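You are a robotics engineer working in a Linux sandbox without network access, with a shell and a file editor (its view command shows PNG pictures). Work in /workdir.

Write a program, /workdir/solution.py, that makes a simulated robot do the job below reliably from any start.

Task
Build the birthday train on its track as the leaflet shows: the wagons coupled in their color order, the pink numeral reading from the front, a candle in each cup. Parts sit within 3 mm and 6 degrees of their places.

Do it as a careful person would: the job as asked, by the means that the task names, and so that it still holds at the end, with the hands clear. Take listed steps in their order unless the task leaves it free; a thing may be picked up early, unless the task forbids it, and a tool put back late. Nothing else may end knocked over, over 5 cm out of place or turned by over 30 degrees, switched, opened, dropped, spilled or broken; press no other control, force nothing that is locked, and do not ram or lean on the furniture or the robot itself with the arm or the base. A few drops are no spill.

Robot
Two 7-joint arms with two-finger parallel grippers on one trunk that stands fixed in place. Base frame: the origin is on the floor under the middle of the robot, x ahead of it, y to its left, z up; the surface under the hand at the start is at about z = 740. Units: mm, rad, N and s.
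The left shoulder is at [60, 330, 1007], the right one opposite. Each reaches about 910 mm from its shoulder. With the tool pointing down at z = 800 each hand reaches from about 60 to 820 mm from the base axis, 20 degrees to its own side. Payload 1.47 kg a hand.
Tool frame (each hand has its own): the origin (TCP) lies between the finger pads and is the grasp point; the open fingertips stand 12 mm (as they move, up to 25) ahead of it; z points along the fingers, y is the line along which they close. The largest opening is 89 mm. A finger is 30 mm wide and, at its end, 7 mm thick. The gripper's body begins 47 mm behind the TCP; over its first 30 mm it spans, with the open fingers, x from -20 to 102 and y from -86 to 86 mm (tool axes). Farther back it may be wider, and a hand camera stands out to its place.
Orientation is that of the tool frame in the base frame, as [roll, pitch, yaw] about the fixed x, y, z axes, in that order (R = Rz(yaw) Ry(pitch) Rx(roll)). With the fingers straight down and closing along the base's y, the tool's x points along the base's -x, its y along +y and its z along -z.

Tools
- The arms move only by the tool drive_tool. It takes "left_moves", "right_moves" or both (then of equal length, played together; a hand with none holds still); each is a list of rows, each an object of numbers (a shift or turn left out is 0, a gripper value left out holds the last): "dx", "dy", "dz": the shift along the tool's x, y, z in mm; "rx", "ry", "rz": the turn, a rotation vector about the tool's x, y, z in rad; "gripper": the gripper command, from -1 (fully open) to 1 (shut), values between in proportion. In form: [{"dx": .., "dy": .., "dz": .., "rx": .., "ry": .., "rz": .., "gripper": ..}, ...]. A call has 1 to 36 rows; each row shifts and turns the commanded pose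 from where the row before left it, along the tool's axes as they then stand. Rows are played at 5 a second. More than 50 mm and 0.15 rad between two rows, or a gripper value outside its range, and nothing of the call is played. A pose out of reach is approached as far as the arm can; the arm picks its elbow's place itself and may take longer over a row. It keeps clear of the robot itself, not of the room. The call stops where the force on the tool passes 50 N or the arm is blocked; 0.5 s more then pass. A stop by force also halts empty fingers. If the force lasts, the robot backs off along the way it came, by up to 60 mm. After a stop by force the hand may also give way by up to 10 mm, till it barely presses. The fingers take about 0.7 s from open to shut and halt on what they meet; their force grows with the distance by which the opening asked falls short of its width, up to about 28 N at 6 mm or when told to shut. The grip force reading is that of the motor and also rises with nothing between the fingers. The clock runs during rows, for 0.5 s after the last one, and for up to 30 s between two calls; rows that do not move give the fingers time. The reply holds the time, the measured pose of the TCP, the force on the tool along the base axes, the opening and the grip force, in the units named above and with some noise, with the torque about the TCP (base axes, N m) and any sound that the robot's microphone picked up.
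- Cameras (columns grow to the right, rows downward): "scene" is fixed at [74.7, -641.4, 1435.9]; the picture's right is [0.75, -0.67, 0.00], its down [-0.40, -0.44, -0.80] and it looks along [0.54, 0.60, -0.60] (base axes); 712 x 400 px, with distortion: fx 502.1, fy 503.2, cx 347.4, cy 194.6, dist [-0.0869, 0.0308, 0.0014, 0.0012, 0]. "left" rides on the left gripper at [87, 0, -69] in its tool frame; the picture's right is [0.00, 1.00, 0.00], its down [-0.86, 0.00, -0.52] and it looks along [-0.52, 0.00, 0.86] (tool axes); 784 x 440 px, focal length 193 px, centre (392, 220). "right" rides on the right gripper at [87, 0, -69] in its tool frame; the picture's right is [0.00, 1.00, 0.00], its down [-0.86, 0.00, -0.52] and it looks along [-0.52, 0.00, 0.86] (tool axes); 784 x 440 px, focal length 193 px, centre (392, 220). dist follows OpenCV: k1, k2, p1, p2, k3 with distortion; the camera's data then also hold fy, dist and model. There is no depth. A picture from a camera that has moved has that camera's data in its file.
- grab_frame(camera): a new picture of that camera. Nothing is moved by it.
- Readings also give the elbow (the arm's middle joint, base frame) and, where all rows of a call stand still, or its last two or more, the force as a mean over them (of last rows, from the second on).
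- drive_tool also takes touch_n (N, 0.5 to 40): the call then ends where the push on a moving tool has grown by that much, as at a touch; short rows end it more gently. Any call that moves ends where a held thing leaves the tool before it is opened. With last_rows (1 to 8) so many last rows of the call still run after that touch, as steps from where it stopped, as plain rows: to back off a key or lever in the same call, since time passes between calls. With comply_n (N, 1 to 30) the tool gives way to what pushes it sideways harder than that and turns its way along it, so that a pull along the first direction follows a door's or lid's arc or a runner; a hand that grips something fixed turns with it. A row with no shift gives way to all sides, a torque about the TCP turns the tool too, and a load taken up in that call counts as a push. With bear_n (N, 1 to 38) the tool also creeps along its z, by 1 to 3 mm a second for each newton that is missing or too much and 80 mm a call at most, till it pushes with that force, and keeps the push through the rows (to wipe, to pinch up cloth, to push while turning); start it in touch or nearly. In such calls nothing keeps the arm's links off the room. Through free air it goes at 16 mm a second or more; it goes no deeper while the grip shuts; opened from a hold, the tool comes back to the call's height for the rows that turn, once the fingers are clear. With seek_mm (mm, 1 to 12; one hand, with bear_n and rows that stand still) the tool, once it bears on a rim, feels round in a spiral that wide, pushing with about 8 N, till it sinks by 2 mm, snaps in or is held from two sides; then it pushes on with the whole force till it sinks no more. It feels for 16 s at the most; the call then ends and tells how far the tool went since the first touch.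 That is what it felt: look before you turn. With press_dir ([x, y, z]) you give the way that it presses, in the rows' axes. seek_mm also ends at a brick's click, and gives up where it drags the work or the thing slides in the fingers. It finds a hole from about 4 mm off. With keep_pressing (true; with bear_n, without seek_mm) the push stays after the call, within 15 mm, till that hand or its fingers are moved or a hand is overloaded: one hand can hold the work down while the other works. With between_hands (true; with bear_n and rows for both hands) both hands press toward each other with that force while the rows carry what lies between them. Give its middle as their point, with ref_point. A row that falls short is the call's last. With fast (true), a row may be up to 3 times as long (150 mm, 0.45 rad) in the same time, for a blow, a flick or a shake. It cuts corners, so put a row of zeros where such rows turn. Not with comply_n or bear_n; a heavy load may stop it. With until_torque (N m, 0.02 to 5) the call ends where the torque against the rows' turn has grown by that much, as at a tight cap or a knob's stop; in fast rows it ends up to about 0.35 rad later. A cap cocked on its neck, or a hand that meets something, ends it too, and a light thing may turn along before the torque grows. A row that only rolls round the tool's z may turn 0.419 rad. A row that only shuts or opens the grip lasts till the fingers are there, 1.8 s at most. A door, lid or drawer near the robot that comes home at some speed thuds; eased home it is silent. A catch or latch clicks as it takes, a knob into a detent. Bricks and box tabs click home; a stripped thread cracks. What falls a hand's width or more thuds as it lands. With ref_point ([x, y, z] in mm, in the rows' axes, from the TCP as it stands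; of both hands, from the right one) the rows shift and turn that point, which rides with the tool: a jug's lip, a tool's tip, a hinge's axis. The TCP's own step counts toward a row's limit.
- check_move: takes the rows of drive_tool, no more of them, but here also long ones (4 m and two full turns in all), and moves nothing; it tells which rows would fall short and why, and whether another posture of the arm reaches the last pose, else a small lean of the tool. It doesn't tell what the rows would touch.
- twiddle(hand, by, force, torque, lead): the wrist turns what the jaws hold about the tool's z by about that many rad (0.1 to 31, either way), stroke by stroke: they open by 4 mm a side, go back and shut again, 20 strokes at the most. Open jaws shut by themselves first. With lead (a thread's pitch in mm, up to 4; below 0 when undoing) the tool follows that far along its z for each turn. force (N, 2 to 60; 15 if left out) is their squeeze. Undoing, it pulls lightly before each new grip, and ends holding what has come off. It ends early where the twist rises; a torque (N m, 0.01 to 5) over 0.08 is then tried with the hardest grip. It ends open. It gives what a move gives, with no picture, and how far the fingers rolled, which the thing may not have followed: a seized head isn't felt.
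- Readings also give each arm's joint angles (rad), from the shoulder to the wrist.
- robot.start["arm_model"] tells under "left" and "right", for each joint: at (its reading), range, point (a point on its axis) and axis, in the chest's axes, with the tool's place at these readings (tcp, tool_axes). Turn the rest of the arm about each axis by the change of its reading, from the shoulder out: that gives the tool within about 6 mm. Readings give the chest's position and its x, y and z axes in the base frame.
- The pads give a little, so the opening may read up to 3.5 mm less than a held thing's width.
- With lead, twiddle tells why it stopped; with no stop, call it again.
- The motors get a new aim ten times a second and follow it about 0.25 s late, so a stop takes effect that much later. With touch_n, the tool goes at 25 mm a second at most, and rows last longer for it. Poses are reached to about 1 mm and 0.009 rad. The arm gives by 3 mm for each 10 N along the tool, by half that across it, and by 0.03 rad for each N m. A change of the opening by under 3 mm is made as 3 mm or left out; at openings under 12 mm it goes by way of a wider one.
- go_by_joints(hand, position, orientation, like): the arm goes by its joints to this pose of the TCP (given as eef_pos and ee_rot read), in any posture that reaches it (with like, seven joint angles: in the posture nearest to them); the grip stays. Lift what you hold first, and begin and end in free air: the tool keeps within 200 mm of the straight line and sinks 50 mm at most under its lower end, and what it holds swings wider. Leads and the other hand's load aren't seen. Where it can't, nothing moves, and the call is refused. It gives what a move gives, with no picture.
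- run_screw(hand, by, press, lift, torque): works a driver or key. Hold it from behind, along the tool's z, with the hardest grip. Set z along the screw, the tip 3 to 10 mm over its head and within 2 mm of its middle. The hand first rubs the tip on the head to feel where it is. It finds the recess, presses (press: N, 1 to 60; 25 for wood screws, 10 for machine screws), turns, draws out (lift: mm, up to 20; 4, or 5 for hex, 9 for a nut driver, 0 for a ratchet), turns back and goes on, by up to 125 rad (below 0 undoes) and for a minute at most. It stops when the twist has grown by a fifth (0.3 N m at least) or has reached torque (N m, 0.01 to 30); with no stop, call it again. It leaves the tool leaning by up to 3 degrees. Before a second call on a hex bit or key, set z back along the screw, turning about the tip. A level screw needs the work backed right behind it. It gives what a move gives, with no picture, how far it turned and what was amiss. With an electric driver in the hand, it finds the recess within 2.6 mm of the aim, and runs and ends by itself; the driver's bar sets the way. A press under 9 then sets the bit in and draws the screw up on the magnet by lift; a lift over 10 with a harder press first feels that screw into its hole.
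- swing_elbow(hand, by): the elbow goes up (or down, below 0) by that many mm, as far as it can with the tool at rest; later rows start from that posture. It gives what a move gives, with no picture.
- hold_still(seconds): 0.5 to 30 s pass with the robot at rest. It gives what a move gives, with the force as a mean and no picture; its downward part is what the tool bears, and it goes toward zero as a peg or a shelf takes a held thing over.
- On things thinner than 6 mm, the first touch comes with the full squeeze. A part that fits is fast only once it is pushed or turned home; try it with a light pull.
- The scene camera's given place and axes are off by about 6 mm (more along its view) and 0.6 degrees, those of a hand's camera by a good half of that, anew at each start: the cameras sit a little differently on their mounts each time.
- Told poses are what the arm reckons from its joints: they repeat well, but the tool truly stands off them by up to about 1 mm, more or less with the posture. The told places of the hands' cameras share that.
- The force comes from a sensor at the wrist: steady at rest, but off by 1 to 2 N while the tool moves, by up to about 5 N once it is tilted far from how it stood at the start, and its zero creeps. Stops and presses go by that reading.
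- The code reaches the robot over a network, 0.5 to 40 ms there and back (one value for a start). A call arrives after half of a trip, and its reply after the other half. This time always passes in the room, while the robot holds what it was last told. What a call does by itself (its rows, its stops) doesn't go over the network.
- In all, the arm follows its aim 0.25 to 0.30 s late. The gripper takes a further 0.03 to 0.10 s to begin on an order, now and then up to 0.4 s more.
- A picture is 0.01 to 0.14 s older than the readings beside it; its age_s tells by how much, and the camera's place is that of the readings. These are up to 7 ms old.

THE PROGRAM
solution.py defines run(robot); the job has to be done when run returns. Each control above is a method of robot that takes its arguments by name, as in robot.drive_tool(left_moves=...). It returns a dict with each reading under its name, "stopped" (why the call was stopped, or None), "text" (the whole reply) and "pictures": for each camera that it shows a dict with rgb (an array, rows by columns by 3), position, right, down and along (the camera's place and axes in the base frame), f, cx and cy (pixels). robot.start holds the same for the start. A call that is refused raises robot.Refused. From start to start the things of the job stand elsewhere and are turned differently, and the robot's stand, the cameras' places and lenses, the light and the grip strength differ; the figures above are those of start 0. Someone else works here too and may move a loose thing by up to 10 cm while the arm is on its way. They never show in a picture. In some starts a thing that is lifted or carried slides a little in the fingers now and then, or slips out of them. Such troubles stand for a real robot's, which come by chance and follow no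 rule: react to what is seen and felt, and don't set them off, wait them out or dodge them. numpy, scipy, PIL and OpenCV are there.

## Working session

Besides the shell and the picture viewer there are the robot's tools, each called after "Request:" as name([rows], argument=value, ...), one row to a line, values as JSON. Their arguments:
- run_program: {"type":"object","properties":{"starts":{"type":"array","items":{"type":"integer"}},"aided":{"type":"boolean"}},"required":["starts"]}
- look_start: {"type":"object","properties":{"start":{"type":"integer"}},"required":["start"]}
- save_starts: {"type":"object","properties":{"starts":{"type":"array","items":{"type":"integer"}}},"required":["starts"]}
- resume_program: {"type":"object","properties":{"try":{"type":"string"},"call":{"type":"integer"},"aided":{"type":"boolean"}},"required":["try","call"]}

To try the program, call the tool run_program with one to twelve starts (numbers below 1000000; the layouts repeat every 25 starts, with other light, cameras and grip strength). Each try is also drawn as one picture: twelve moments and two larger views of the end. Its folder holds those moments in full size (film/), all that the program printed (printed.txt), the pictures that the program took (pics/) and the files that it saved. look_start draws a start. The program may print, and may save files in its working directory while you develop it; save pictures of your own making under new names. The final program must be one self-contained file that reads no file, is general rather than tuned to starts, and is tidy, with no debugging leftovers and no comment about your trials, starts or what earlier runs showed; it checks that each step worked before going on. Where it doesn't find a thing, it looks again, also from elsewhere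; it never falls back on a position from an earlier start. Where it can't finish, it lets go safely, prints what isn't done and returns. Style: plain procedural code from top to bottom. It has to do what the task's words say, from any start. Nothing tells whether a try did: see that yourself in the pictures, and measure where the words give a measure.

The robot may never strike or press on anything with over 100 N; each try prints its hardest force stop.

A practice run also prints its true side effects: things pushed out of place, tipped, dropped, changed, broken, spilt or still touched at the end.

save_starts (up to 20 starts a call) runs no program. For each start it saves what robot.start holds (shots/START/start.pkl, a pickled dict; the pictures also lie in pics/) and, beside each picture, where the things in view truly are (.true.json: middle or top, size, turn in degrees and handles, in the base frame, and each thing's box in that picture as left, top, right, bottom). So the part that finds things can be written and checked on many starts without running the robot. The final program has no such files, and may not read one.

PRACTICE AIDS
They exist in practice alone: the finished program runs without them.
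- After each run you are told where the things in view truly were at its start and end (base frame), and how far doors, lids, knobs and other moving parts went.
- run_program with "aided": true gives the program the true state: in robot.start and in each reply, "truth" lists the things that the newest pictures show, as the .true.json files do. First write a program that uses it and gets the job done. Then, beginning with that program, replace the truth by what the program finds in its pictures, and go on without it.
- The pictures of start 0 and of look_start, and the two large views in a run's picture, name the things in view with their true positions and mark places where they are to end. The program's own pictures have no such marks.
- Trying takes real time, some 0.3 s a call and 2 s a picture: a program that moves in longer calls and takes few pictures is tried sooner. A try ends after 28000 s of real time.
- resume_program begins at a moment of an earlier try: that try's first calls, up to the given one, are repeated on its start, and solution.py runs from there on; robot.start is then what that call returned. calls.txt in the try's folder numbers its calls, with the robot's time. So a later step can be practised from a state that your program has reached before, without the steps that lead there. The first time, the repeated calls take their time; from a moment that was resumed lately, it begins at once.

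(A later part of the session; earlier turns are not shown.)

```bash
cd /workdir && cut -c1-210 runs/014_start0/trace.txt | head -190
```

```text
    3.6    #1 joints left [-0.18 -0.6  -0.21  2.47 -0.13  1.26  0.12] 
    7.3    #2 joints right [-0.18 -0.59 -0.2   2.47 -0.12  1.26  0.13] 
    7.3 take_stock 
    8.1    #3 right 1 rows -1.0 -> [ 340.1 -459.7  999.9] gap 88.8 F [ 0.  -0.1  0.1] 
   10.6    #4 right 10 rows  -> [ 379.6 -390.1 1000.3] gap 88.8 F [-0.2  0.   0. ] 
   10.6    #5 grab_frame {'camera': 'right'}
   13.8    #6 right 13 rows  -> [ 599.7 -389.2 1000.4] gap 88.8 F [ 0.1 -0.1  0.1] 
   13.8    #7 grab_frame {'camera': 'right'}
   17.4    #8 right 15 rows  -> [ 598.9 -129.2 1000.8] gap 88.8 F [-0.2 -0.1  0.2] 
   17.4    #9 grab_frame {'camera': 'right'}
   20.6    #10 right 13 rows  -> [ 379.4 -129.5  999.7] gap 88.8 F [ 0.  -0.1  0.3] 
   20.6    #11 grab_frame {'camera': 'right'}
   20.6   calibrate q0.99 (87.4 0.8 -69.6 | y90.2 p0.0 r-31.4) [0.6s]
   20.6   make_view v0 (379.6 -390.1 1000.3 | y0.5 p-4.9 r180.0) [0.0s]
   20.6   make_view v1 (599.7 -389.2 1000.4 | y0.3 p-20.1 r179.9) [0.0s]
   20.6   make_view v2 (598.9 -129.2 1000.8 | y0.2 p-20.0 r180.0) [0.0s]
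   20.6   make_view v3 (379.4 -129.5 999.7 | y0.1 p-5.3 r179.9) [0.0s]
   25.4    #12 right 17 rows  -> [ 339.2 -459.4  999.6] gap 88.8 F [0.  0.1 0. ] 
   26.4    #13 joints right [-0.18 -0.59 -0.21  2.47 -0.12  1.26  0.11] 
   27.2    #14 left 1 rows -1.0 -> [340.1 460.3 999.8] gap 88.8 F [0.3 0.  0. ] 
   29.7    #15 left 10 rows  -> [ 380.   389.6 1000.6] gap 88.8 F [ 0.1 -0.1 -0.1] 
   29.7    #16 grab_frame {'camera': 'left'}
   32.9    #17 left 13 rows  -> [ 600.5  389.9 1000.8] gap 88.8 F [ 0.4 -0.3 -0.2] 
   32.9    #18 grab_frame {'camera': 'left'}
   36.5    #19 left 15 rows  -> [ 600.3  129.4 1001.4] gap 88.8 F [ 0.7 -0.2 -0.3] 
   36.5    #20 grab_frame {'camera': 'left'}
   39.7    #21 left 13 rows  -> [ 380.3  129.4 1001.2] gap 88.8 F [-0.1  0.  -0.3] 
   39.7    #22 grab_frame {'camera': 'left'}
   39.7   calibrate q1.00 (84.1 -4.9 -73.0 | y90.0 p-0.2 r-31.4) [0.6s]
   39.7   make_view v4 (380.0 389.6 1000.6 | y0.0 p-5.0 r-180.0) [0.0s]
   39.7   make_view v5 (600.5 389.9 1000.8 | y0.0 p-20.1 r179.8) [0.0s]
   39.7   make_view v6 (600.3 129.4 1001.4 | y0.0 p-20.0 r179.9) [0.0s]
   39.7   make_view v7 (380.3 129.4 1001.2 | y0.0 p-5.2 r-180.0) [0.0s]
   39.7     search0 track v[0, 1, 2, 3, 4, 5, 6, 7] [3.8s]
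   39.7         0.88 (527.5 267.0 738.3 | y-89.9 p0.0 r-0.0) TRUE err(-0.1 -0.0 -29.7) yaw -90.0
   39.7         0.69 (527.5 296.1 738.7 | y-89.9 p0.0 r-0.0) TRUE err(-0.1 29.1 -29.4) yaw -90.0
   39.7         0.32 (371.8 257.3 740.2 | y-31.4 p0.0 r0.0) TRUE err(-15.3 69.3 -27.8) yaw -90.0
   39.7     search1 rack v[0, 1, 2, 3, 4, 5, 6, 7] [0.3s]
   39.7         0.78 (729.5 -175.9 739.7 | y70.3 p-0.0 r0.0)
   39.7     search2 purple v[0, 1, 2, 3, 4, 5, 6, 7] [0.5s]
   39.7         0.86 (668.4 194.3 740.8 | y96.2 p0.0 r0.0) TRUE err(-0.5 0.2 0.7) yaw 96.0
   39.7     search3 blue v[0, 1, 2, 3, 4, 5, 6, 7] [1.0s]
   39.7         0.86 (750.8 405.4 740.1 | y-85.1 p-0.0 r-0.0) TRUE err(-0.3 0.5 0.0) yaw -85.0
   39.7     search4 orange v[0, 1, 2, 3, 4, 5, 6, 7] [1.1s]
   39.7         0.85 (754.5 256.2 740.2 | y-88.6 p-0.0 r-0.0) TRUE err(-0.5 0.3 0.1) yaw -88.0
   39.7     search5 boiler v[0, 1, 2, 3, 4, 5, 6, 7] [0.3s]
   39.7         0.76 (613.5 466.7 739.9 | y-145.6 p-0.0 r-0.0) TRUE err(-0.5 0.1 -0.6) yaw -146.0
   39.7     search6 cab v[0, 1, 2, 3, 4, 5, 6, 7] [4.2s]
   39.7         0.82 (386.8 248.4 740.3 | y18.8 p0.0 r-0.0) TRUE err(-0.2 0.4 0.3) yaw -161.0
   39.7         0.32 (506.0 262.0 739.9 | y-0.0 p0.0 r-0.0) TRUE err(119.0 14.0 -0.1) yaw -161.0
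   39.7     search7 numeral v[0, 1, 2, 3, 4, 5, 6, 7] [0.8s]
   39.7         0.92 (611.7 -372.3 739.0 | y24.0 p0.0 r-0.0) TRUE err(-0.3 -1.3 -1.0) yaw 24.0
   39.7         0.57 (600.9 -410.3 747.9 | y-17.1 p-2.9 r-90.1) TRUE err(-1.7 -8.7 -24.1) yaw 24.0
   39.7     search8 stack v[0, 1, 2, 3, 4, 5, 6, 7] [7.9s]
   39.7         0.89 (480.6 456.1 739.9 | y1.6 p-0.0 r0.0) TRUE err(-0.4 0.1 0.5) yaw -81.0
   39.7         0.56 (734.5 363.2 749.0 | y-29.0 p79.8 r-1.5) TRUE err(267.2 -99.9 -3.2) yaw -81.0
   39.7         0.39 (509.6 239.4 749.1 | y-89.3 p74.2 r-2.1) TRUE err(29.3 -231.6 -1.6) yaw -81.0
   39.7         0.38 (724.9 380.9 748.2 | y89.0 p80.1 r2.6) TRUE err(244.9 -59.7 -4.1) yaw -81.0
   39.7         0.36 (771.9 209.2 749.4 | y179.3 p74.4 r-0.0) TRUE err(275.8 -246.6 -1.4) yaw -81.0
   39.7         0.35 (672.3 138.5 748.5 | y133.8 p76.2 r1.0) TRUE err(181.0 -306.4 -2.7) yaw -81.0
   39.7     search9 cup v[0, 1, 2, 3, 4, 5, 6, 7] [4.4s]
   39.7         0.89 (548.4 -270.0 739.7 | y-1.3 p-0.0 r-0.0) TRUE err(1.4 -0.0 -0.3) yaw -71.0
   39.7         0.81 (733.9 -24.2 740.5 | y-0.6 p-0.0 r0.0) TRUE err(1.9 0.8 0.5) yaw -101.0
   39.7         0.79 (672.5 -4.6 740.3 | y0.2 p-0.0 r-0.0) TRUE err(1.5 1.4 0.3) yaw -74.0
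   39.7         0.79 (609.4 -205.2 740.2 | y0.2 p0.0 r0.0) TRUE err(0.4 0.8 0.2) yaw -95.0
   39.7         0.52 (518.9 206.8 749.0 | y-178.9 p87.3 r0.0) TRUE err(-162.1 212.6 -0.6) yaw -74.0
   39.7         0.40 (550.2 220.9 748.9 | y-104.7 p79.7 r2.7) TRUE err(-123.8 217.5 0.6) yaw -74.0
   39.7 work_on ========== boiler
   39.7   plan_transfer boiler left final=True w32 take(613.5 466.7 781.1 | y34.4 p0.0 r-180.0) give(527.5 286.0 813.3 | y90.1 p0.0 r180.0) [0.1s]
   39.7    #23 check: every row is in reach
   39.7 pick_up 
   69.6    #24 left 20 rows  -> [613.3 466.5 825.7] gap 88.8 F [-0.1 -0.1  0.2] 
   70.5    #25 left 1 rows -0.3063063063063063 -> [613.3 466.5 825.8] gap 58.0 F [ 0.  -0.1 -0.1] 
   70.5    #26 grab_frame {'camera': 'left'}
   70.5   make_view v8 (613.3 466.5 825.8 | y34.4 p-0.1 r179.8) [0.0s]
   70.5     search10 boiler v[8] [0.5s]
   70.5         0.76 (613.8 466.6 739.6 | y-146.1 p0.0 r-0.0) TRUE err(-0.1 0.0 -0.9) yaw -146.0
   72.1    #27 left 2 rows  -> [613.2 466.3 813.4] gap 58.0 F [ 0.  -0.4  0. ] 
   74.5    #28 left 9 rows {'touch_n': 5} -> [613.7 466.1 779.9] gap 58.0 F [-0.2 -0.4  0.1] 
   74.5   lower False (33.0, 4, 5) [0.0s]
   74.5    #29 grab_frame {'camera': 'left'}
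   74.5   make_view v9 (613.7 466.1 779.9 | y33.9 p-0.0 r179.8) [0.0s]
   74.5     fit11 boiler v[9] q0.65 (613.5 466.5 739.3 | y-145.8 p0.0 r-0.0) moved(-0.2 -0.1 -0.2) 0.2deg TRUE err(-0.4 -0.1 -1.2) yaw -146.0
   74.5     fit12 boiler v[8, 9] q0.74 (613.3 466.3 738.9 | y-146.0 p0.0 r-0.0) moved(-0.2 -0.2 -0.4) 0.2deg TRUE err(-0.6 -0.3 -1.6) yaw -146.0
   75.8    #30 left 1 rows 1.0 -> [613.6 466.  780.5] gap 31.6 F [-0.2 -0.2  0.2] 
   75.8 seat 
   79.3    #31 left 15 rows  -> [527.8 286.1 837.7] gap 31.6 F [ 0.  -0.1 -0.5] 
   79.3    #32 grab_frame {'camera': 'left'}
   79.3   make_view v10 (527.8 286.1 837.7 | y90.1 p0.2 r-179.9) [0.0s]
   79.3     fit13 track v[10] q0.82 (527.7 265.8 738.8 | y-89.8 p0.0 r-0.0) moved(0.2 -1.2 0.5) 0.0deg TRUE err(0.2 -1.2 -29.2) yaw -90.0
   79.3     fit14 boiler v[10] q0.77 (527.6 285.9 796.1 | y-89.8 p-0.1 r-0.4) moved(-0.1 -0.0 -0.1) 0.2deg TRUE err(-0.2 -0.6 -1.4) yaw -90.0
   79.3     fit15 boiler v[10] q0.76 (527.7 285.5 795.7 | y-89.8 p-0.1 r-0.4) moved(-0.0 -0.4 -0.4) 0.2deg TRUE err(-0.2 -0.9 -1.8) yaw -90.0
   80.4    #33 left 2 rows  -> [527.8 284.5 827.9] gap 31.6 F [ 0.1 -0.3 -0.8] 
   80.4    #34 grab_frame {'camera': 'left'}
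   80.4   make_view v11 (527.8 284.5 827.9 | y90.1 p0.1 r179.7) [0.0s]
   80.4     fit16 track v[11] q0.82 (527.7 265.8 738.9 | y-89.8 p0.0 r-0.0) moved(-0.1 0.1 0.1) 0.0deg TRUE err(0.2 -1.2 -29.2) yaw -90.0
   80.4     fit17 boiler v[11] q0.78 (527.9 284.3 786.2 | y-89.6 p0.1 r-0.1) moved(-0.0 -0.0 -0.0) 0.1deg TRUE err(-0.1 -0.2 -1.3) yaw -90.0
   80.4     fit18 boiler v[11] q0.76 (527.8 284.2 786.1 | y-89.6 p0.0 r-0.2) moved(-0.0 -0.1 -0.2) 0.2deg TRUE err(-0.1 -0.3 -1.4) yaw -90.0
   81.5    #35 left 2 rows  -> [528.1 284.8 825.6] gap 31.6 F [-0.4 -0.2 -0.5] 
   82.8    #36 left 10 rows {'touch_n': 3} -> [528.2 284.7 822.4] gap 31.6 F [ 0.  -0.1 -0.1] stopped in row 4 (left hand): the force on the tool changed by as much as was asked; the commanded pose now lies on 
   82.8   lower True (15, 1.5, 3) [0.0s]
   82.8   height_left 8.1 [0.0s]
   82.8   height_left 8.1 [0.0s]
   82.8   height_left 8.1 [0.0s]
   83.8    #37 left 2 rows  -> [527.7 284.8 825.4] gap 31.6 F [-0.1 -0.3 -0.6] 
   84.8    #38 left 2 rows  -> [527.8 284.8 825.4] gap 31.6 F [ 0.  -0.4 -0.5] 
   86.3    #39 left 10 rows {'touch_n': 3} -> [528.2 284.8 822.3] gap 31.6 F [-0.2 -0.1 -0.1] stopped in row 5 (left hand): the force on the tool changed by as much as was asked; the commanded pose now lies on 
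   86.3   lower True (15, 1.5, 3) [0.0s]
   86.3   height_left 8.0 [0.0s]
   86.3   height_left 8.0 [0.0s]
   86.3   height_left 8.0 [0.0s]
   87.3    #40 left 2 rows  -> [527.9 284.9 825.4] gap 31.6 F [-0.1 -0.1 -0.7] 
   88.3    #41 left 2 rows  -> [527.1 285.8 825.3] gap 31.6 F [-0.3  0.  -0.6] 
   90.6    #42 left 10 rows {'touch_n': 3} -> [527.5 285.6 814.5] gap 31.6 F [ 0.5 -0.3  0. ] stopped in row 9 (left hand): the force on the tool changed by as much as was asked; the commanded pose now lies on 
   90.6   lower True (15, 1.5, 3) [0.0s]
   90.6   height_left 0.2 [0.0s]
   90.6   height_left 0.2 [0.0s]
   90.6 let_go 
   91.6    #43 left 1 rows 0.07657657657657657 -> [527.5 285.6 814.5] gap 41.2 F [ 0.2 -0.2 -0.1] 
   93.2    #44 left 5 rows  -> [527.3 285.2 860. ] gap 41.2 F [-0.2 -0.1 -0.2] 
   93.2    #45 grab_frame {'camera': 'left'}
   93.2   make_view v12 (527.3 285.2 860.0 | y90.1 p0.1 r179.6) [0.0s]
   93.2     fit19 track v[12] q0.83 (527.5 267.0 738.9 | y-89.8 p0.0 r-0.0) moved(-0.2 1.2 0.0) 0.0deg TRUE err(0.1 -0.0 -29.1) yaw -90.0
   93.2     fit20 boiler v[12] q0.77 (527.7 286.2 773.7 | y-89.9 p0.4 r0.1) moved(0.3 0.1 1.0) 0.5deg TRUE err(-0.4 0.5 -0.8) yaw -90.0
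   93.2   sits_right True [1.1 0.5] [0.1s]
   93.2 work_on ========== cab
   93.2   plan_transfer cab left final=True w40 take(386.8 248.4 797.9 | y108.8 p0.0 r-180.0) give(527.6 235.0 838.5 | y-89.8 p0.0 r180.0) [0.1s]
   93.2    #46 check: every row is in reach
   93.2 pick_up 
   96.2    #47 left 11 rows  -> [386.8 248.9 843. ] gap 41.2 F [ 0.  -0.2  0. ] 
   97.3    #48 left 1 rows -0.4864864864864866 -> [386.8 248.9 843. ] gap 66.4 F [ 0.  -0.2  0.1] 
   97.3    #49 grab_frame {'camera': 'left'}
   97.3   make_view v13 (386.8 248.9 843.0 | y108.8 p0.1 r180.0) [0.0s]
   97.3     search21 cab v[13] [0.1s]
   97.3         0.91 (387.5 247.5 739.3 | y18.5 p-0.0 r-0.0) TRUE err(0.5 -0.5 -0.7) yaw -161.0
   98.5    #50 left 2 rows  -> [387.3 248.  830. ] gap 66.4 F [0.1 0.1 0. ] 
  100.9    #51 left 9 rows {'touch_n': 5} -> [387.8 247.4 796.3] gap 66.4 F [0.  0.  0.2] 
  100.9   lower False (33.0, 4, 5) [0.0s]
  100.9    #52 grab_frame {'camera': 'left'}
  100.9   make_view v14 (387.8 247.4 796.3 | y108.3 p0.1 r-179.9) [0.0s]
  100.9     fit22 cab v[14] q0.86 (387.6 247.4 739.3 | y108.9 p-0.0 r-0.0) moved(0.0 -0.1 -0.1) 0.3deg TRUE err(0.6 -0.6 -0.7) yaw -161.0
  100.9     fit23 cab v[13, 14] q0.90 (387.6 247.4 739.1 | y108.9 p-0.0 r-0.0) moved(0.0 -0.1 -0.1) 0.0deg TRUE err(0.6 -0.7 -0.9) yaw -161.0
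  102.2    #53 left 1 rows 1.0 -> [387.9 247.5 796.4] gap 40.0 F [0.2 0.3 0.2] 
  102.2 seat 
  109.9    #54 left 36 rows  -> [527.1 234.9 867.5] gap 40.0 F [-0.1 -0.3 -0.3] 
  109.9    #55 grab_frame {'camera': 'left'}
  109.9   make_view v15 (527.1 234.9 867.5 | y-90.0 p0.4 r180.0) [0.0s]
  109.9     fit24 track v[15] q0.88 (527.9 267.3 739.0 | y-89.9 p0.0 r-0.0) moved(0.4 0.4 0.1) 0.1deg TRUE err(0.2 0.3 -29.0) yaw -90.0
  109.9     fit25 cab v[15] q0.85 (527.2 234.8 810.4 | y-90.1 p-0.5 r-0.2) moved(0.1 -0.4 0.2) 0.7deg TRUE err(0.3 0.9 -1.6) yaw 0.0
  109.9     fit26 cab v[15] q0.93 (527.2 234.4 810.7 | y-90.1 p-0.7 r0.3) moved(0.1 -0.8 0.4) 1.0deg TRUE err(0.1 0.7 -1.3) yaw 0.0
  111.0    #56 left 2 rows  -> [527.7 234.3 858.4] gap 40.0 F [ 0.1 -0.3 -0.4] 
  111.0    #57 grab_frame {'camera': 'left'}
  111.0   make_view v16 (527.7 234.3 858.4 | y-90.0 p0.7 r-179.6) [0.0s]
  111.0     fit27 track v[16] q0.81 (527.9 267.1 739.1 | y-89.9 p0.0 r-0.0) moved(0.0 -0.3 0.1) 0.0deg TRUE err(0.1 0.1 -28.9) yaw -90.0
  111.0     fit28 cab v[16] q0.89 (528.2 234.3 801.4 | y-90.3 p-0.4 r0.2) moved(0.0 -0.2 0.1) 0.2deg TRUE err(0.2 0.4 -0.6) yaw 0.0
  111.0     fit29 cab v[16] q0.89 (528.3 234.0 801.7 | y-90.4 p-0.4 r0.4) moved(0.1 -0.4 0.4) 0.3deg TRUE err(0.1 0.2 -0.3) yaw 0.0
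  112.1    #58 left 2 rows  -> [528.  234.4 855.1] gap 40.0 F [-0.1 -0.1 -0.5] 
  115.4    #59 left 14 rows {'touch_n': 3} -> [527.8 234.3 838.8] gap 40.0 F [ 0.1 -0.3  0.2] stopped in row 14 (left hand): the force on the tool changed by as much as was asked; the commanded pose now lies on
  115.4   lower True (21, 1.5, 3) [0.0s]
  115.4   height_left 0.7 [0.0s]
  115.4   height_left 0.7 [0.0s]
  115.4 let_go 
  116.4    #60 left 1 rows -0.10360360360360366 -> [527.8 234.3 838.8] gap 48.4 F [-0.1 -0.5  0.1] 
  117.9    #61 left 5 rows  -> [527.7 234.6 883.3] gap 48.4 F [ 0.  -0.2 -0.2] 
  117.9    #62 grab_frame {'camera': 'left'}
  117.9   make_view v17 (527.7 234.6 883.3 | y-89.5 p1.0 r-180.0) [0.0s]
  117.9     fit30 track v[17] q0.79 (527.9 266.8 738.8 | y-89.9 p0.0 r-0.0) moved(-0.0 -0.3 -0.3) 0.0deg TRUE err(0.1 -0.2 -29.2) yaw -90.0
  117.9     fit31 cab v[17] q0.96 (527.9 234.3 781.3 | y-89.7 p-0.9 r-0.6) moved(0.0 -0.5 0.5) 1.1deg TRUE err(0.2 0.6 -0.7) yaw 0.0
  117.9   sits_right True [0.5 1.1] [0.1s]
  117.9 work_on ========== smoke stack
  117.9   plan_transfer stack left final=True w25 take(480.6 456.1 783.4 | y16.6 p-0.0 r180.0) give(528.1 301.6 860.3 | y-90.1 p0.0 r180.0) [0.1s]
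  117.9    #63 check: every row is in reach
  117.9 pick_up 
  123.2    #64 left 22 rows  -> [481.7 456.6 827.6] gap 48.4 F [-0.1 -0.3  0.1] 
  124.5    #65 left 1 rows -0.14864864864864868 -> [481.6 456.6 827.7] gap 51.6 F [-0.2 -0.4  0.1] 
  124.5    #66 grab_frame {'camera': 'left'}
  124.5   make_view v18 (481.6 456.6 827.7 | y16.4 p0.3 r-180.0) [0.0s]
  124.5     search32 stack v[18] [0.1s]
  124.5         0.91 (481.0 456.2 739.7 | y2.2 p0.0 r0.0) TRUE err(-0.0 0.2 0.3) yaw -81.0
  125.6    #67 left 2 rows  -> [480.8 456.8 816. ] gap 51.6 F [ 0.  -0.3 -0.2] 
  128.0    #68 left 9 rows {'touch_n': 5} -> [481.1 455.7 782.4] gap 51.6 F [ 0.  -0.3 -0.1] 
  128.0   lower False (33.0, 4, 5) [0.0s]
  128.0    #69 grab_frame {'camera': 'left'}
  128.0   make_view v19 (481.1 455.7 782.4 | y17.1 p0.2 r-180.0) [0.0s]
  128.0     fit33 stack v[19] q0.95 (480.9 456.1 739.5 | y16.3 p0.0 r0.0) moved(-0.1 -0.1 -0.2) 0.1deg TRUE err(-0.1 0.1 0.1) yaw -81.0
  128.0     fit34 stack v[18, 19] q0.93 (480.5 456.0 738.9 | y16.5 p0.0 r0.0) moved(-0.4 -0.1 -0.5) 0.2deg TRUE err(-0.5 -0.0 -0.4) yaw -81.0
  129.2    #70 left 1 rows 1.0 -> [481.6 456.7 782.7] gap 24.4 F [ 0.  -0.4  0.1] 
  129.2 seat 
  134.2    #71 left 22 rows  -> [528.1 299.8 886. ] gap 24.4 F [-0.2 -0.2 -0.2] 
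  134.2    #72 grab_frame {'camera': 'left'}
```

View /workdir/runs/014_start0/film.png

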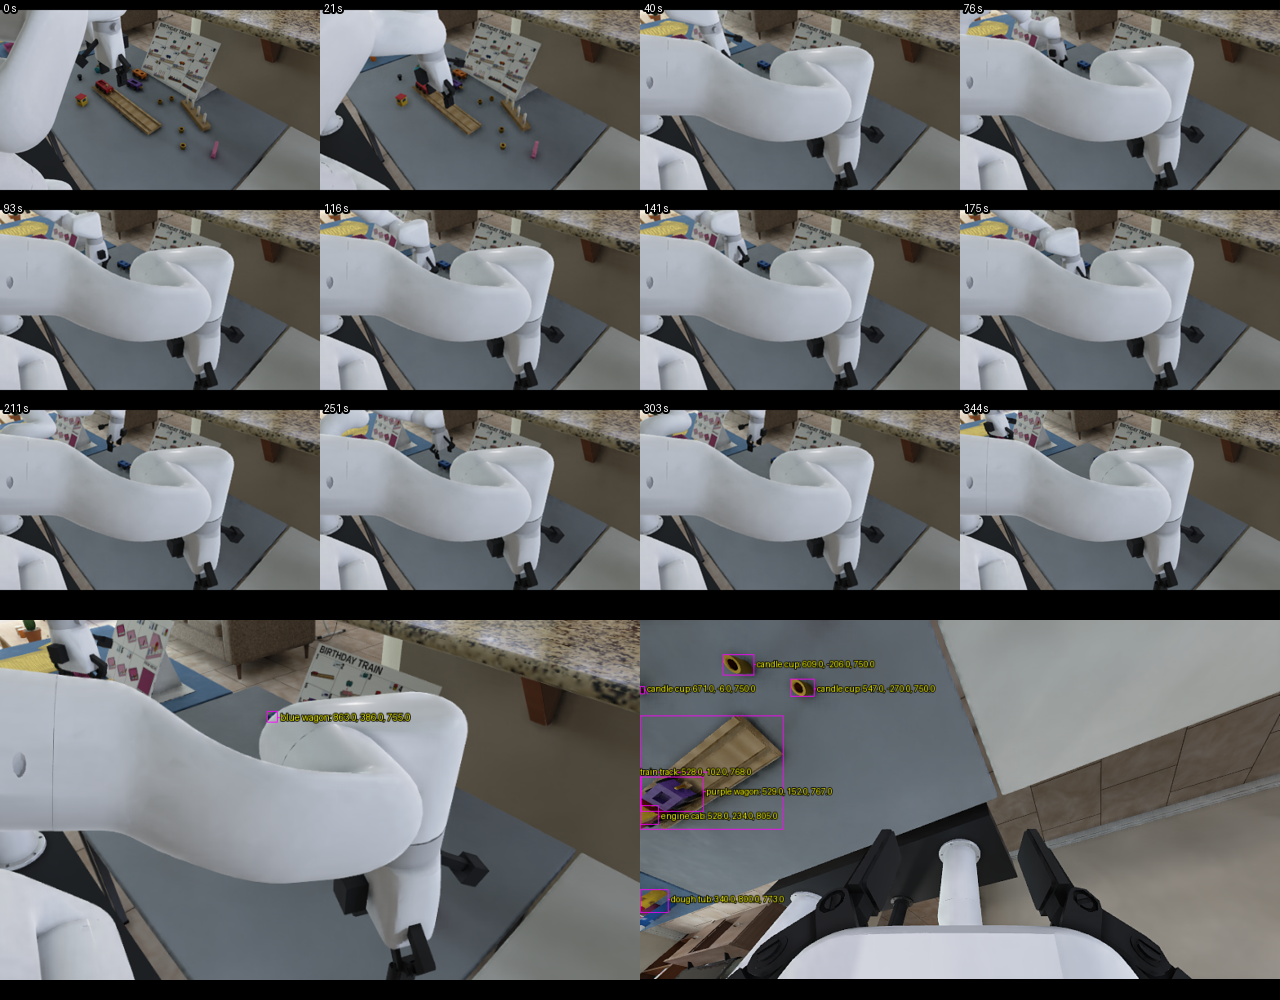

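```bash
cd /workdir && cut -c1-170 runs/014_start0/trace.txt | sed -n '190,420p' | grep -v 'grab_frame\|height_left'
```

```text
  134.2   make_view v20 (528.1 299.8 886.0 | y-90.3 p0.1 r-179.9) [0.0s]
  134.2     fit35 track v[20] q0.77 (528.0 265.8 738.5 | y-90.0 p0.0 r-0.0) moved(0.2 -1.0 -0.3) 0.1deg TRUE err(0.0 -1.2 -29.5) yaw -90.0
  134.2     fit36 boiler v[20] q0.75 (527.9 285.0 773.3 | y-90.2 p0.4 r0.1) moved(-0.4 0.1 0.1) 0.0deg TRUE err(-0.1 -0.7 -1.2) yaw -90.0
  134.2     fit37 stack v[20] q0.98 (528.2 300.8 842.0 | y-90.3 p-0.0 r0.1) moved(-0.0 -0.3 -0.2) 0.0deg TRUE err(0.1 0.8 -1.3) yaw 171.0
  134.2     fit38 stack v[20] q0.98 (528.2 300.7 842.1 | y-90.3 p0.0 r0.1) moved(-0.0 -0.4 -0.1) 0.1deg TRUE err(0.1 0.6 -1.2) yaw 171.0
  135.3    #73 left 2 rows  -> [527.9 299.8 876.6] gap 24.4 F [ 0.1 -0.4  0. ] 
  135.3   make_view v21 (527.9 299.8 876.6 | y-90.2 p0.1 r-179.9) [0.0s]
  135.3     fit39 track v[21] q0.75 (527.7 265.6 738.6 | y-90.0 p0.0 r-0.0) moved(-0.3 -0.1 0.1) 0.0deg TRUE err(-0.4 -1.4 -29.5) yaw -90.0
  135.3     fit40 boiler v[21] q0.73 (527.6 284.6 773.4 | y-90.3 p0.4 r0.1) moved(0.0 -0.2 0.0) 0.1deg TRUE err(-0.4 -1.1 -1.1) yaw -90.0
  135.3     fit41 stack v[21] q1.00 (528.0 300.7 832.6 | y-90.3 p-0.0 r0.1) moved(-0.0 -0.1 -0.0) 0.0deg TRUE err(-0.1 0.7 -1.7) yaw 171.0
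  135.3     fit42 stack v[21] q1.00 (528.0 300.5 832.9 | y-90.3 p0.0 r0.1) moved(0.0 -0.3 0.2) 0.1deg TRUE err(-0.1 0.5 -1.5) yaw 171.0
  136.4    #75 left 2 rows  -> [527.4 299.  873.4] gap 24.4 F [ 0.  -0.4  0. ] 
  137.9    #76 left 12 rows {'touch_n': 3} -> [527.9 299.  870. ] gap 24.4 F [ 0.2 -0.3  0.4] stopped in row 5 (left hand): the force on the tool changed by as much as wa
  137.9   lower True (17.5, 1.5, 3) [0.0s]
  138.9    #77 left 2 rows  -> [527.8 298.9 874.1] gap 24.4 F [ 0.  -0.3 -0.2] 
  139.8    #78 left 2 rows  -> [527.7 298.9 874. ] gap 24.4 F [-0.1 -0.5 -0.1] 
  141.3    #79 left 12 rows {'touch_n': 3} -> [527.5 299.1 869.9] gap 24.4 F [ 0.1 -0.3  0.3] stopped in row 5 (left hand): the force on the tool changed by as much as wa
  141.3   lower True (17.5, 1.5, 3) [0.0s]
  142.3    #80 left 2 rows  -> [527.6 299.  873.8] gap 24.4 F [-0.2 -0.3 -0.1] 
  143.3    #81 left 2 rows  -> [527.6 299.  873.7] gap 24.4 F [-0.1 -0.4 -0.1] 
  144.8    #82 left 12 rows {'touch_n': 3} -> [527.8 299.1 869.9] gap 24.4 F [ 0.  -0.2  0.4] stopped in row 5 (left hand): the force on the tool changed by as much as wa
  144.8   lower True (17.5, 1.5, 3) [0.0s]
  145.7    #83 left 2 rows  -> [527.4 299.  874.3] gap 24.4 F [ 0.1 -0.2 -0.2] 
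  146.7    #84 left 2 rows  -> [528.2 300.  874.1] gap 24.4 F [ 0.  -0.2 -0.1] 
  148.2    #85 left 12 rows {'touch_n': 3} -> [527.7 300.3 868.7] gap 24.4 F [ 0.  -0.1 -0.1] stopped in row 5 (left hand): the force on the tool changed by as much as wa
  148.2   lower True (17.5, 1.5, 3) [0.0s]
  150.4    #86 left 8 rows {'touch_n': 8} -> [528.2 300.5 858.9] gap 24.4 F [-0.6  0.1  2.5] 
  150.4   lower False (np.float64(11.171489710879086), 1.5, 8) [0.0s]
  150.4 let_go 
  151.4    #87 left 1 rows 0.23423423423423417 -> [527.9 300.6 857.7] gap 34.0 F [ 0.2 -0.1 -0.1] 
  152.9    #88 left 5 rows  -> [527.6 300.5 902.7] gap 34.0 F [0.1 0.1 0. ] 
  152.9   make_view v22 (527.6 300.5 902.7 | y-90.2 p0.1 r180.0) [0.0s]
  152.9     fit43 track v[22] q0.72 (528.0 265.1 738.9 | y-90.1 p0.0 r-0.0) moved(0.3 -0.5 0.3) 0.1deg TRUE err(-0.3 -1.9 -29.2) yaw -90.0
  152.9     fit44 boiler v[22] q0.75 (527.7 284.6 773.7 | y-90.1 p0.4 r0.1) moved(-0.2 0.4 0.1) 0.3deg TRUE err(-0.3 -1.1 -0.7) yaw -90.0
  152.9     fit45 stack v[22] q0.92 (527.8 300.1 816.6 | y-89.8 p-0.6 r-0.4) moved(0.1 -0.1 -0.3) 0.7deg TRUE err(-0.1 -0.7 0.2) yaw 171.0
  152.9   sits_right True [0.4 0.7] [0.1s]
  152.9 work_on ========== purple wagon
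  152.9   plan_transfer purple left final=True w40 take(668.4 194.3 785.9 | y96.2 p0.0 r-180.0) give(527.8 151.1 795.9 | y-90.1 p0.0 r-180.0) [0.1s]
  152.9    #90 check: every row is in reach
  152.9 pick_up 
  160.5    #91 left 34 rows  -> [668.4 194.3 830.9] gap 34.0 F [0.  0.  0.1] 
  161.7    #92 left 1 rows -0.4864864864864866 -> [668.4 194.3 831. ] gap 66.0 F [-0.1 -0.1  0.1] 
  161.7   make_view v23 (668.4 194.3 831.0 | y96.0 p-0.2 r-179.8) [0.0s]
  161.7     search46 purple v[23] [0.4s]
  161.7         0.87 (668.9 193.5 739.1 | y96.1 p0.0 r0.0) TRUE err(-0.0 -0.7 -0.9) yaw 96.0
  163.1    #94 left 2 rows  -> [668.7 193.6 817.4] gap 66.0 F [-0.1  0.  -0.5] 
  165.4    #95 left 9 rows {'touch_n': 5} -> [669.2 192.9 783.8] gap 66.0 F [ 0.  -0.2  0.1] 
  165.4   lower False (33.0, 4, 5) [0.0s]
  165.4   make_view v24 (669.2 192.9 783.8 | y96.0 p-0.1 r-179.8) [0.0s]
  165.4     fit47 purple v[24] q0.93 (669.2 193.1 739.0 | y96.2 p-0.0 r0.0) moved(0.3 -0.3 -0.2) 0.1deg TRUE err(0.3 -1.0 -1.1) yaw 96.0
  165.4     fit48 purple v[23, 24] q0.93 (669.1 193.2 738.9 | y96.1 p-0.0 r0.0) moved(-0.1 0.1 -0.0) 0.0deg TRUE err(0.2 -0.9 -1.1) yaw 96.0
  167.4    #97 left 1 rows 1.0 -> [669.4 193.  784.7] gap 40.0 F [ 0.7 -0.3  1.9] 
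  167.4 seat 
  175.2    #98 left 36 rows  -> [527.7 151.3 822.6] gap 40.0 F [-0.1  0.1 -0.6] 
  175.9    #99 left 1 rows  -> [527.9 151.3 822.5] gap 40.0 F [-0.1 -0.2 -0.5] 
  175.9   make_view v25 (527.9 151.3 822.5 | y-90.0 p0.0 r-179.9) [0.0s]
  175.9     fit49 track v[25] q0.74 (527.7 265.5 739.0 | y-89.8 p0.0 r-0.0) moved(-0.3 0.3 0.1) 0.3deg TRUE err(0.2 -1.5 -29.1) yaw -90.0
  175.9     fit50 purple v[25] q0.71 (528.1 150.7 775.2 | y-90.2 p-0.2 r0.1) moved(0.2 -0.5 -1.6) 0.4deg TRUE err(0.1 -0.1 0.1) yaw -90.0
  175.9     fit51 purple v[25] q0.94 (528.0 152.0 773.7 | y-90.1 p0.6 r0.2) moved(0.0 0.9 -3.1) 0.5deg TRUE err(-0.0 1.0 -1.4) yaw -90.0
  177.1    #101 left 2 rows  -> [528.5 151.  815.8] gap 40.0 F [ 0.  -0.2 -0.2] 
  177.1   make_view v26 (528.5 151.0 815.8 | y-89.6 p-0.4 r179.8) [0.0s]
  177.1     fit52 track v[26] q0.75 (528.0 265.4 739.0 | y-89.9 p0.0 r-0.0) moved(0.2 -0.1 0.0) 0.1deg TRUE err(0.2 -1.6 -29.1) yaw -90.0
  177.1     fit53 purple v[26] q0.95 (528.4 151.3 767.0 | y-89.7 p0.2 r-0.1) moved(0.0 -0.1 0.1) 0.1deg TRUE err(0.4 1.4 -1.1) yaw -90.0
  177.1     fit54 purple v[26] q0.96 (528.4 151.3 767.1 | y-89.7 p0.2 r-0.1) moved(0.0 -0.1 0.1) 0.1deg TRUE err(0.4 1.4 -1.0) yaw -90.0
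  178.2    #103 left 2 rows  -> [528.6 150.8 813. ] gap 40.0 F [-0.1 -0.2 -0.2] 
  181.2    #104 left 12 rows {'touch_n': 3} -> [528.3 151.2 800. ] gap 40.0 F [-0.4  0.1  0.4] stopped in row 12 (left hand): the force on the tool changed by as much as 
  181.2   lower True (17.2, 1.5, 3) [0.0s]
  181.2 let_go 
  182.1    #105 left 1 rows -0.10360360360360366 -> [528.3 151.2 799.9] gap 49.2 F [ 0.  -0.1 -0.2] 
  183.7    #106 left 5 rows  -> [528.2 150.8 844.7] gap 49.2 F [ 0.2  0.  -0.1] 
  183.7   make_view v27 (528.2 150.8 844.7 | y-89.5 p-0.3 r179.8) [0.0s]
  183.7     fit55 track v[27] q0.74 (527.7 267.1 739.0 | y-89.8 p0.0 r-0.0) moved(-0.2 1.8 -0.0) 0.1deg TRUE err(0.2 0.1 -29.1) yaw -90.0
  183.7     fit56 purple v[27] q0.94 (528.4 151.6 751.1 | y-89.6 p0.4 r0.3) moved(0.4 -1.5 0.2) 0.6deg TRUE err(-0.7 0.6 -0.9) yaw -90.0
  183.7   sits_right True [1.7 0.6] [0.1s]
  183.7 work_on ========== blue wagon
  183.7   plan_transfer blue left final=True w40 take(748.5 405.2 785.0 | y-85.1 p-0.0 r-173.0) give(528.8 50.0 796.0 | y-89.8 p0.0 r180.0) [0.1s]
  183.7    #108 check: every row is in reach
  183.7 pick_up 
  187.9    #109 left 17 rows  -> [749.  405.3 829.3] gap 49.2 F [ 0.1 -0.4 -0.1] 
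  188.9    #110 left 1 rows -0.4864864864864866 -> [749.  405.3 829.3] gap 66.0 F [ 0.1 -0.3 -0.2] 
  188.9   make_view v28 (749.0 405.3 829.3 | y-85.3 p-0.2 r-172.8) [0.0s]
  188.9     search57 blue v[28] [0.3s]
  188.9         0.87 (751.2 406.2 738.9 | y-85.0 p-0.0 r-0.0) TRUE err(0.1 1.3 -1.2) yaw -85.0
  190.2    #112 left 2 rows  -> [749.2 405.9 816.4] gap 66.0 F [ 0.3 -0.1 -0.2] 
  192.6    #113 left 9 rows {'touch_n': 5} -> [749.8 405.8 783.5] gap 66.0 F [ 0.2 -0.4  0.1] 
  192.6   lower False (33.0, 4, 5) [0.0s]
  192.6   make_view v29 (749.8 405.8 783.5 | y-85.3 p-0.2 r-172.8) [0.0s]
  192.6     fit58 blue v[29] q0.94 (751.2 406.2 738.9 | y-85.0 p0.0 r-0.0) moved(0.0 0.0 0.0) 0.0deg TRUE err(0.1 1.4 -1.1) yaw -85.0
  192.6     fit59 blue v[28, 29] q0.92 (751.2 406.2 738.9 | y-85.0 p0.0 r-0.0) moved(-0.0 0.0 -0.0) 0.0deg TRUE err(0.1 1.4 -1.2) yaw -85.0
  194.3    #115 left 1 rows 1.0 -> [749.7 405.8 783.9] gap 47.2 F [ 0.2 -0.2 -0.1] 
  195.5    #116 left 1 rows -0.4864864864864866 -> [749.7 405.8 783.9] gap 66.4 F [ 0.1 -0.4  0. ] 
  195.5 !!!!! SETBACK the fingers closed on something else
  195.5 recover 
  197.0    #117 left 5 rows  -> [749.7 406.  829. ] gap 66.4 F [ 0.1 -0.3 -0.3] 
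  197.0 work_on ========== blue wagon
  197.0 find_again 
  197.0 look_around 
  198.0    #118 left 1 rows -1.0 -> [749.7 406.  829. ] gap 88.8 F [ 0.1 -0.4 -0.5] 
  200.6    #119 left 10 rows  -> [697.1 399.7 900.4] gap 88.8 F [0.1 0.2 0.1] 
  200.6   make_view v30 (697.1 399.7 900.4 | y-103.6 p-12.0 r-179.8) [0.0s]
  205.8    #121 left 23 rows  -> [696.7 400.2 899.9] gap 88.8 F [ 0.2 -0.4 -0.4] 
  205.8   make_view v31 (696.7 400.2 899.9 | y6.1 p-11.8 r179.9) [0.0s]
  211.1    #123 left 23 rows  -> [696.4 400.1 899.9] gap 88.8 F [ 0.3 -0.3  0. ] 
  211.1   make_view v32 (696.4 400.1 899.9 | y116.2 p-12.2 r180.0) [0.0s]
  211.1     search60 blue v[30, 31, 32] [0.6s]
  211.1         0.91 (755.1 406.0 739.7 | y-85.0 p-0.0 r-0.0) TRUE err(-0.0 0.1 -0.4) yaw -85.0
  211.1   plan_transfer blue left final=True w40 take(752.7 405.8 784.7 | y-85.0 p-0.0 r-173.0) give(528.8 50.0 796.0 | y-89.8 p0.0 r180.0) [0.0s]
  211.1    #125 check: every row is in reach
  211.1 pick_up 
  219.5    #126 left 36 rows  -> [753.3 405.1 829.9] gap 88.8 F [ 0.4 -0.4  0. ] 
  220.5    #127 left 1 rows -0.4864864864864866 -> [753.3 405.1 829.9] gap 66.0 F [ 0.5 -0.4  0.1] 
  220.5   make_view v33 (753.3 405.1 829.9 | y-84.9 p0.0 r-173.0) [0.0s]
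  220.5     search61 blue v[33] [0.3s]
  220.5         0.87 (755.1 406.4 739.0 | y-85.0 p0.0 r-0.0) TRUE err(0.0 0.6 -1.1) yaw -85.0
  221.8    #129 left 2 rows  -> [753.1 405.8 817.7] gap 66.0 F [ 0.4 -0.3 -0.1] 
  224.2    #130 left 9 rows {'touch_n': 5} -> [753.1 405.6 784.2] gap 66.0 F [ 0.5 -0.4 -0.1] 
  224.2   lower False (33.0, 4, 5) [0.0s]
  224.2   make_view v34 (753.1 405.6 784.2 | y-84.9 p-0.1 r-173.0) [0.0s]
  224.2     fit62 blue v[34] q0.93 (755.2 406.4 739.0 | y-85.0 p0.0 r-0.0) moved(0.0 0.0 0.0) 0.0deg TRUE err(0.1 0.6 -1.1) yaw -85.0
  224.2     fit63 blue v[33, 34] q0.94 (755.2 406.4 739.0 | y-85.0 p0.0 r-0.0) moved(-0.0 0.0 -0.0) 0.0deg TRUE err(0.1 0.6 -1.1) yaw -85.0
  226.1    #132 left 1 rows 1.0 -> [753.3 405.7 784.7] gap 47.2 F [ 0.1 -0.5  0. ] 
  227.0    #133 left 1 rows -0.4864864864864866 -> [753.3 405.7 784.7] gap 66.0 F [ 0.4 -0.5 -0.2] 
  227.0 !!!!! SETBACK the fingers closed on something else
  227.0 recover 
  228.6    #134 left 5 rows  -> [753.1 405.9 829.4] gap 66.0 F [ 0.3 -0.2 -0.2] 
  228.6 work_on ========== blue wagon
  228.6 find_again 
  228.6 look_around 
  229.8    #135 left 1 rows -1.0 -> [753.2 405.9 829.7] gap 88.8 F [0.3 0.  0. ] 
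  232.3    #136 left 10 rows  -> [696.5 399.8 900.6] gap 88.8 F [0.  0.3 0. ] 
  232.3   make_view v35 (696.5 399.8 900.6 | y-103.7 p-12.1 r-179.8) [0.0s]
  237.6    #138 left 23 rows  -> [696.9 400.  900.7] gap 88.8 F [ 0.2 -0.3 -0.3] 
  237.6   make_view v36 (696.9 400.0 900.7 | y6.0 p-11.8 r179.9) [0.0s]
  242.8    #140 left 23 rows  -> [696.7 399.7 900.8] gap 88.8 F [-0.1 -0.4 -0.2] 
  242.8   make_view v37 (696.7 399.7 900.8 | y116.0 p-11.9 r179.8) [0.0s]
  242.8     search64 blue v[35, 36, 37] [0.6s]
  242.8         0.91 (758.6 406.6 740.0 | y-84.4 p-0.0 r-0.0) TRUE err(-0.5 -0.2 -0.1) yaw -84.0
  242.8   plan_transfer blue left final=True w40 take(756.3 406.4 784.9 | y-84.4 p-0.0 r-173.0) give(528.8 50.0 796.0 | y-89.8 p0.0 r180.0) [0.0s]
  242.8    #142 check: every row is in reach
  242.8 pick_up 
  251.3    #143 left 36 rows  -> [756.4 406.7 830. ] gap 88.8 F [ 0.2 -0.4  0. ] 
  252.2    #144 left 1 rows -0.4864864864864866 -> [756.4 406.7 830. ] gap 66.0 F [ 0.2 -0.3  0.1] 
  252.2   make_view v38 (756.4 406.7 830.0 | y-84.4 p0.1 r-173.0) [0.0s]
  252.2     search65 blue v[38] [0.3s]
  252.2         0.87 (758.7 407.4 738.9 | y-84.4 p-0.0 r-0.0) TRUE err(-0.4 0.6 -1.2) yaw -84.0
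  253.6    #146 left 2 rows  -> [756.3 407.5 817.3] gap 66.0 F [ 0.2 -0.4 -0.3] 
  255.9    #147 left 9 rows {'touch_n': 5} -> [756.8 406.7 784.8] gap 66.0 F [ 0.4 -0.3 -0.2] 
  255.9   lower False (33.0, 4, 5) [0.0s]
  255.9   make_view v39 (756.8 406.7 784.8 | y-84.4 p0.1 r-173.0) [0.0s]
  255.9     fit66 blue v[39] q0.94 (758.7 407.4 739.0 | y-84.4 p0.0 r-0.0) moved(-0.1 -0.0 0.1) 0.0deg TRUE err(-0.5 0.6 -1.1) yaw -84.0
  255.9     fit67 blue v[38, 39] q0.93 (758.7 407.4 739.0 | y-84.4 p0.0 r-0.0) moved(0.0 0.0 -0.0) 0.0deg TRUE err(-0.4 0.6 -1.1) yaw -84.0
  257.8    #149 left 1 rows 1.0 -> [756.9 407.  784.6] gap 47.2 F [ 0.5 -0.3  0.1] 
  258.8    #150 left 1 rows -0.4864864864864866 -> [756.9 407.  784.6] gap 66.0 F [ 0.5 -0.5 -0.1] 
  258.8 !!!!! SETBACK the fingers closed on something else
  258.8 recover 
  260.4    #151 left 5 rows  -> [757.4 406.9 829.8] gap 66.0 F [ 0.3 -0.4 -0.4] 
  260.4 work_on ========== blue wagon
  260.4 find_again 
  260.4 look_around 
  261.3    #152 left 1 rows -1.0 -> [757.4 406.9 829.8] gap 88.8 F [ 0.3 -0.3 -0.3] 
  263.9    #153 left 10 rows  -> [696.3 400.7 900.5] gap 88.8 F [0.  0.2 0.1] 
  263.9   make_view v40 (696.3 400.7 900.5 | y-103.5 p-12.0 r-179.9) [0.0s]
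  269.1    #155 left 23 rows  -> [696.3 401.1 900.5] gap 88.8 F [ 0.4 -0.6 -0.4] 
  269.1   make_view v41 (696.3 401.1 900.5 | y6.3 p-11.8 r179.8) [0.0s]
  274.4    #157 left 23 rows  -> [696.6 400.6 900. ] gap 88.8 F [ 0.2 -0.4  0. ] 
  274.4   make_view v42 (696.6 400.6 900.0 | y116.4 p-12.1 r-180.0) [0.0s]
  274.4     search68 blue v[40, 41, 42] [0.6s]
  274.4         0.90 (762.1 406.9 739.7 | y-84.8 p-0.0 r-0.0) TRUE err(-1.0 0.1 -0.4) yaw -85.0
  274.4   plan_transfer blue left final=True w40 take(759.7 406.7 784.6 | y-84.8 p-0.0 r-173.0) give(528.8 50.0 796.0 | y-89.8 p0.0 r180.0) [0.0s]
  274.4    #159 check: every row is in reach
  274.4 pick_up 
  282.9    #160 left 36 rows  -> [760.1 406.9 830.2] gap 88.8 F [ 0.3 -0.4  0. ] 
  283.9    #161 left 1 rows -0.4864864864864866 -> [760.1 406.9 830.2] gap 66.0 F [ 0.3 -0.3  0. ] 
  283.9   make_view v43 (760.1 406.9 830.2 | y-84.8 p0.0 r-172.9) [0.0s]
  283.9     search69 blue v[43] [0.3s]
  283.9         0.89 (762.4 407.3 738.9 | y-84.7 p-0.0 r-0.0) TRUE err(-0.7 0.5 -1.2) yaw -85.0
  285.2    #163 left 2 rows  -> [760.5 407.2 817.4] gap 66.0 F [ 0.2 -0.5 -0.1] 
  287.6    #164 left 9 rows {'touch_n': 5} -> [761.  407.3 784.3] gap 66.0 F [ 0.2 -0.1  0.2] 
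  287.6   lower False (33.0, 4, 5) [0.0s]
  287.6   make_view v44 (761.0 407.3 784.3 | y-84.8 p0.0 r-172.9) [0.0s]
  287.6     fit70 blue v[44] q0.06 (763.0 407.7 738.9 | y-84.2 p-0.0 r-0.0) moved(0.6 0.4 0.0) 0.5deg TRUE err(-76.1 24.9 -1.2) yaw -84.0
  287.6 !!!!! SETBACK it was moved
  287.6 recover 
  289.2    #166 left 5 rows  -> [761.  407.4 829.3] gap 66.0 F [ 0.2 -0.5 -0.1] 
  289.2 work_on ========== blue wagon
  289.2 find_again 
  289.2 look_around 
  290.4    #167 left 1 rows -1.0 -> [761.  407.4 829.3] gap 88.8 F [ 0.1 -0.5  0. ] 
  293.0    #168 left 10 rows  -> [696.7 399.9 901.1] gap 88.8 F [0.1 0.2 0. ] 
  293.0   make_view v45 (696.7 399.9 901.1 | y-103.4 p-12.0 r180.0) [0.0s]
  298.2    #170 left 23 rows  -> [696.8 399.8 901.2] gap 88.8 F [ 0.4 -0.4 -0.3] 
```

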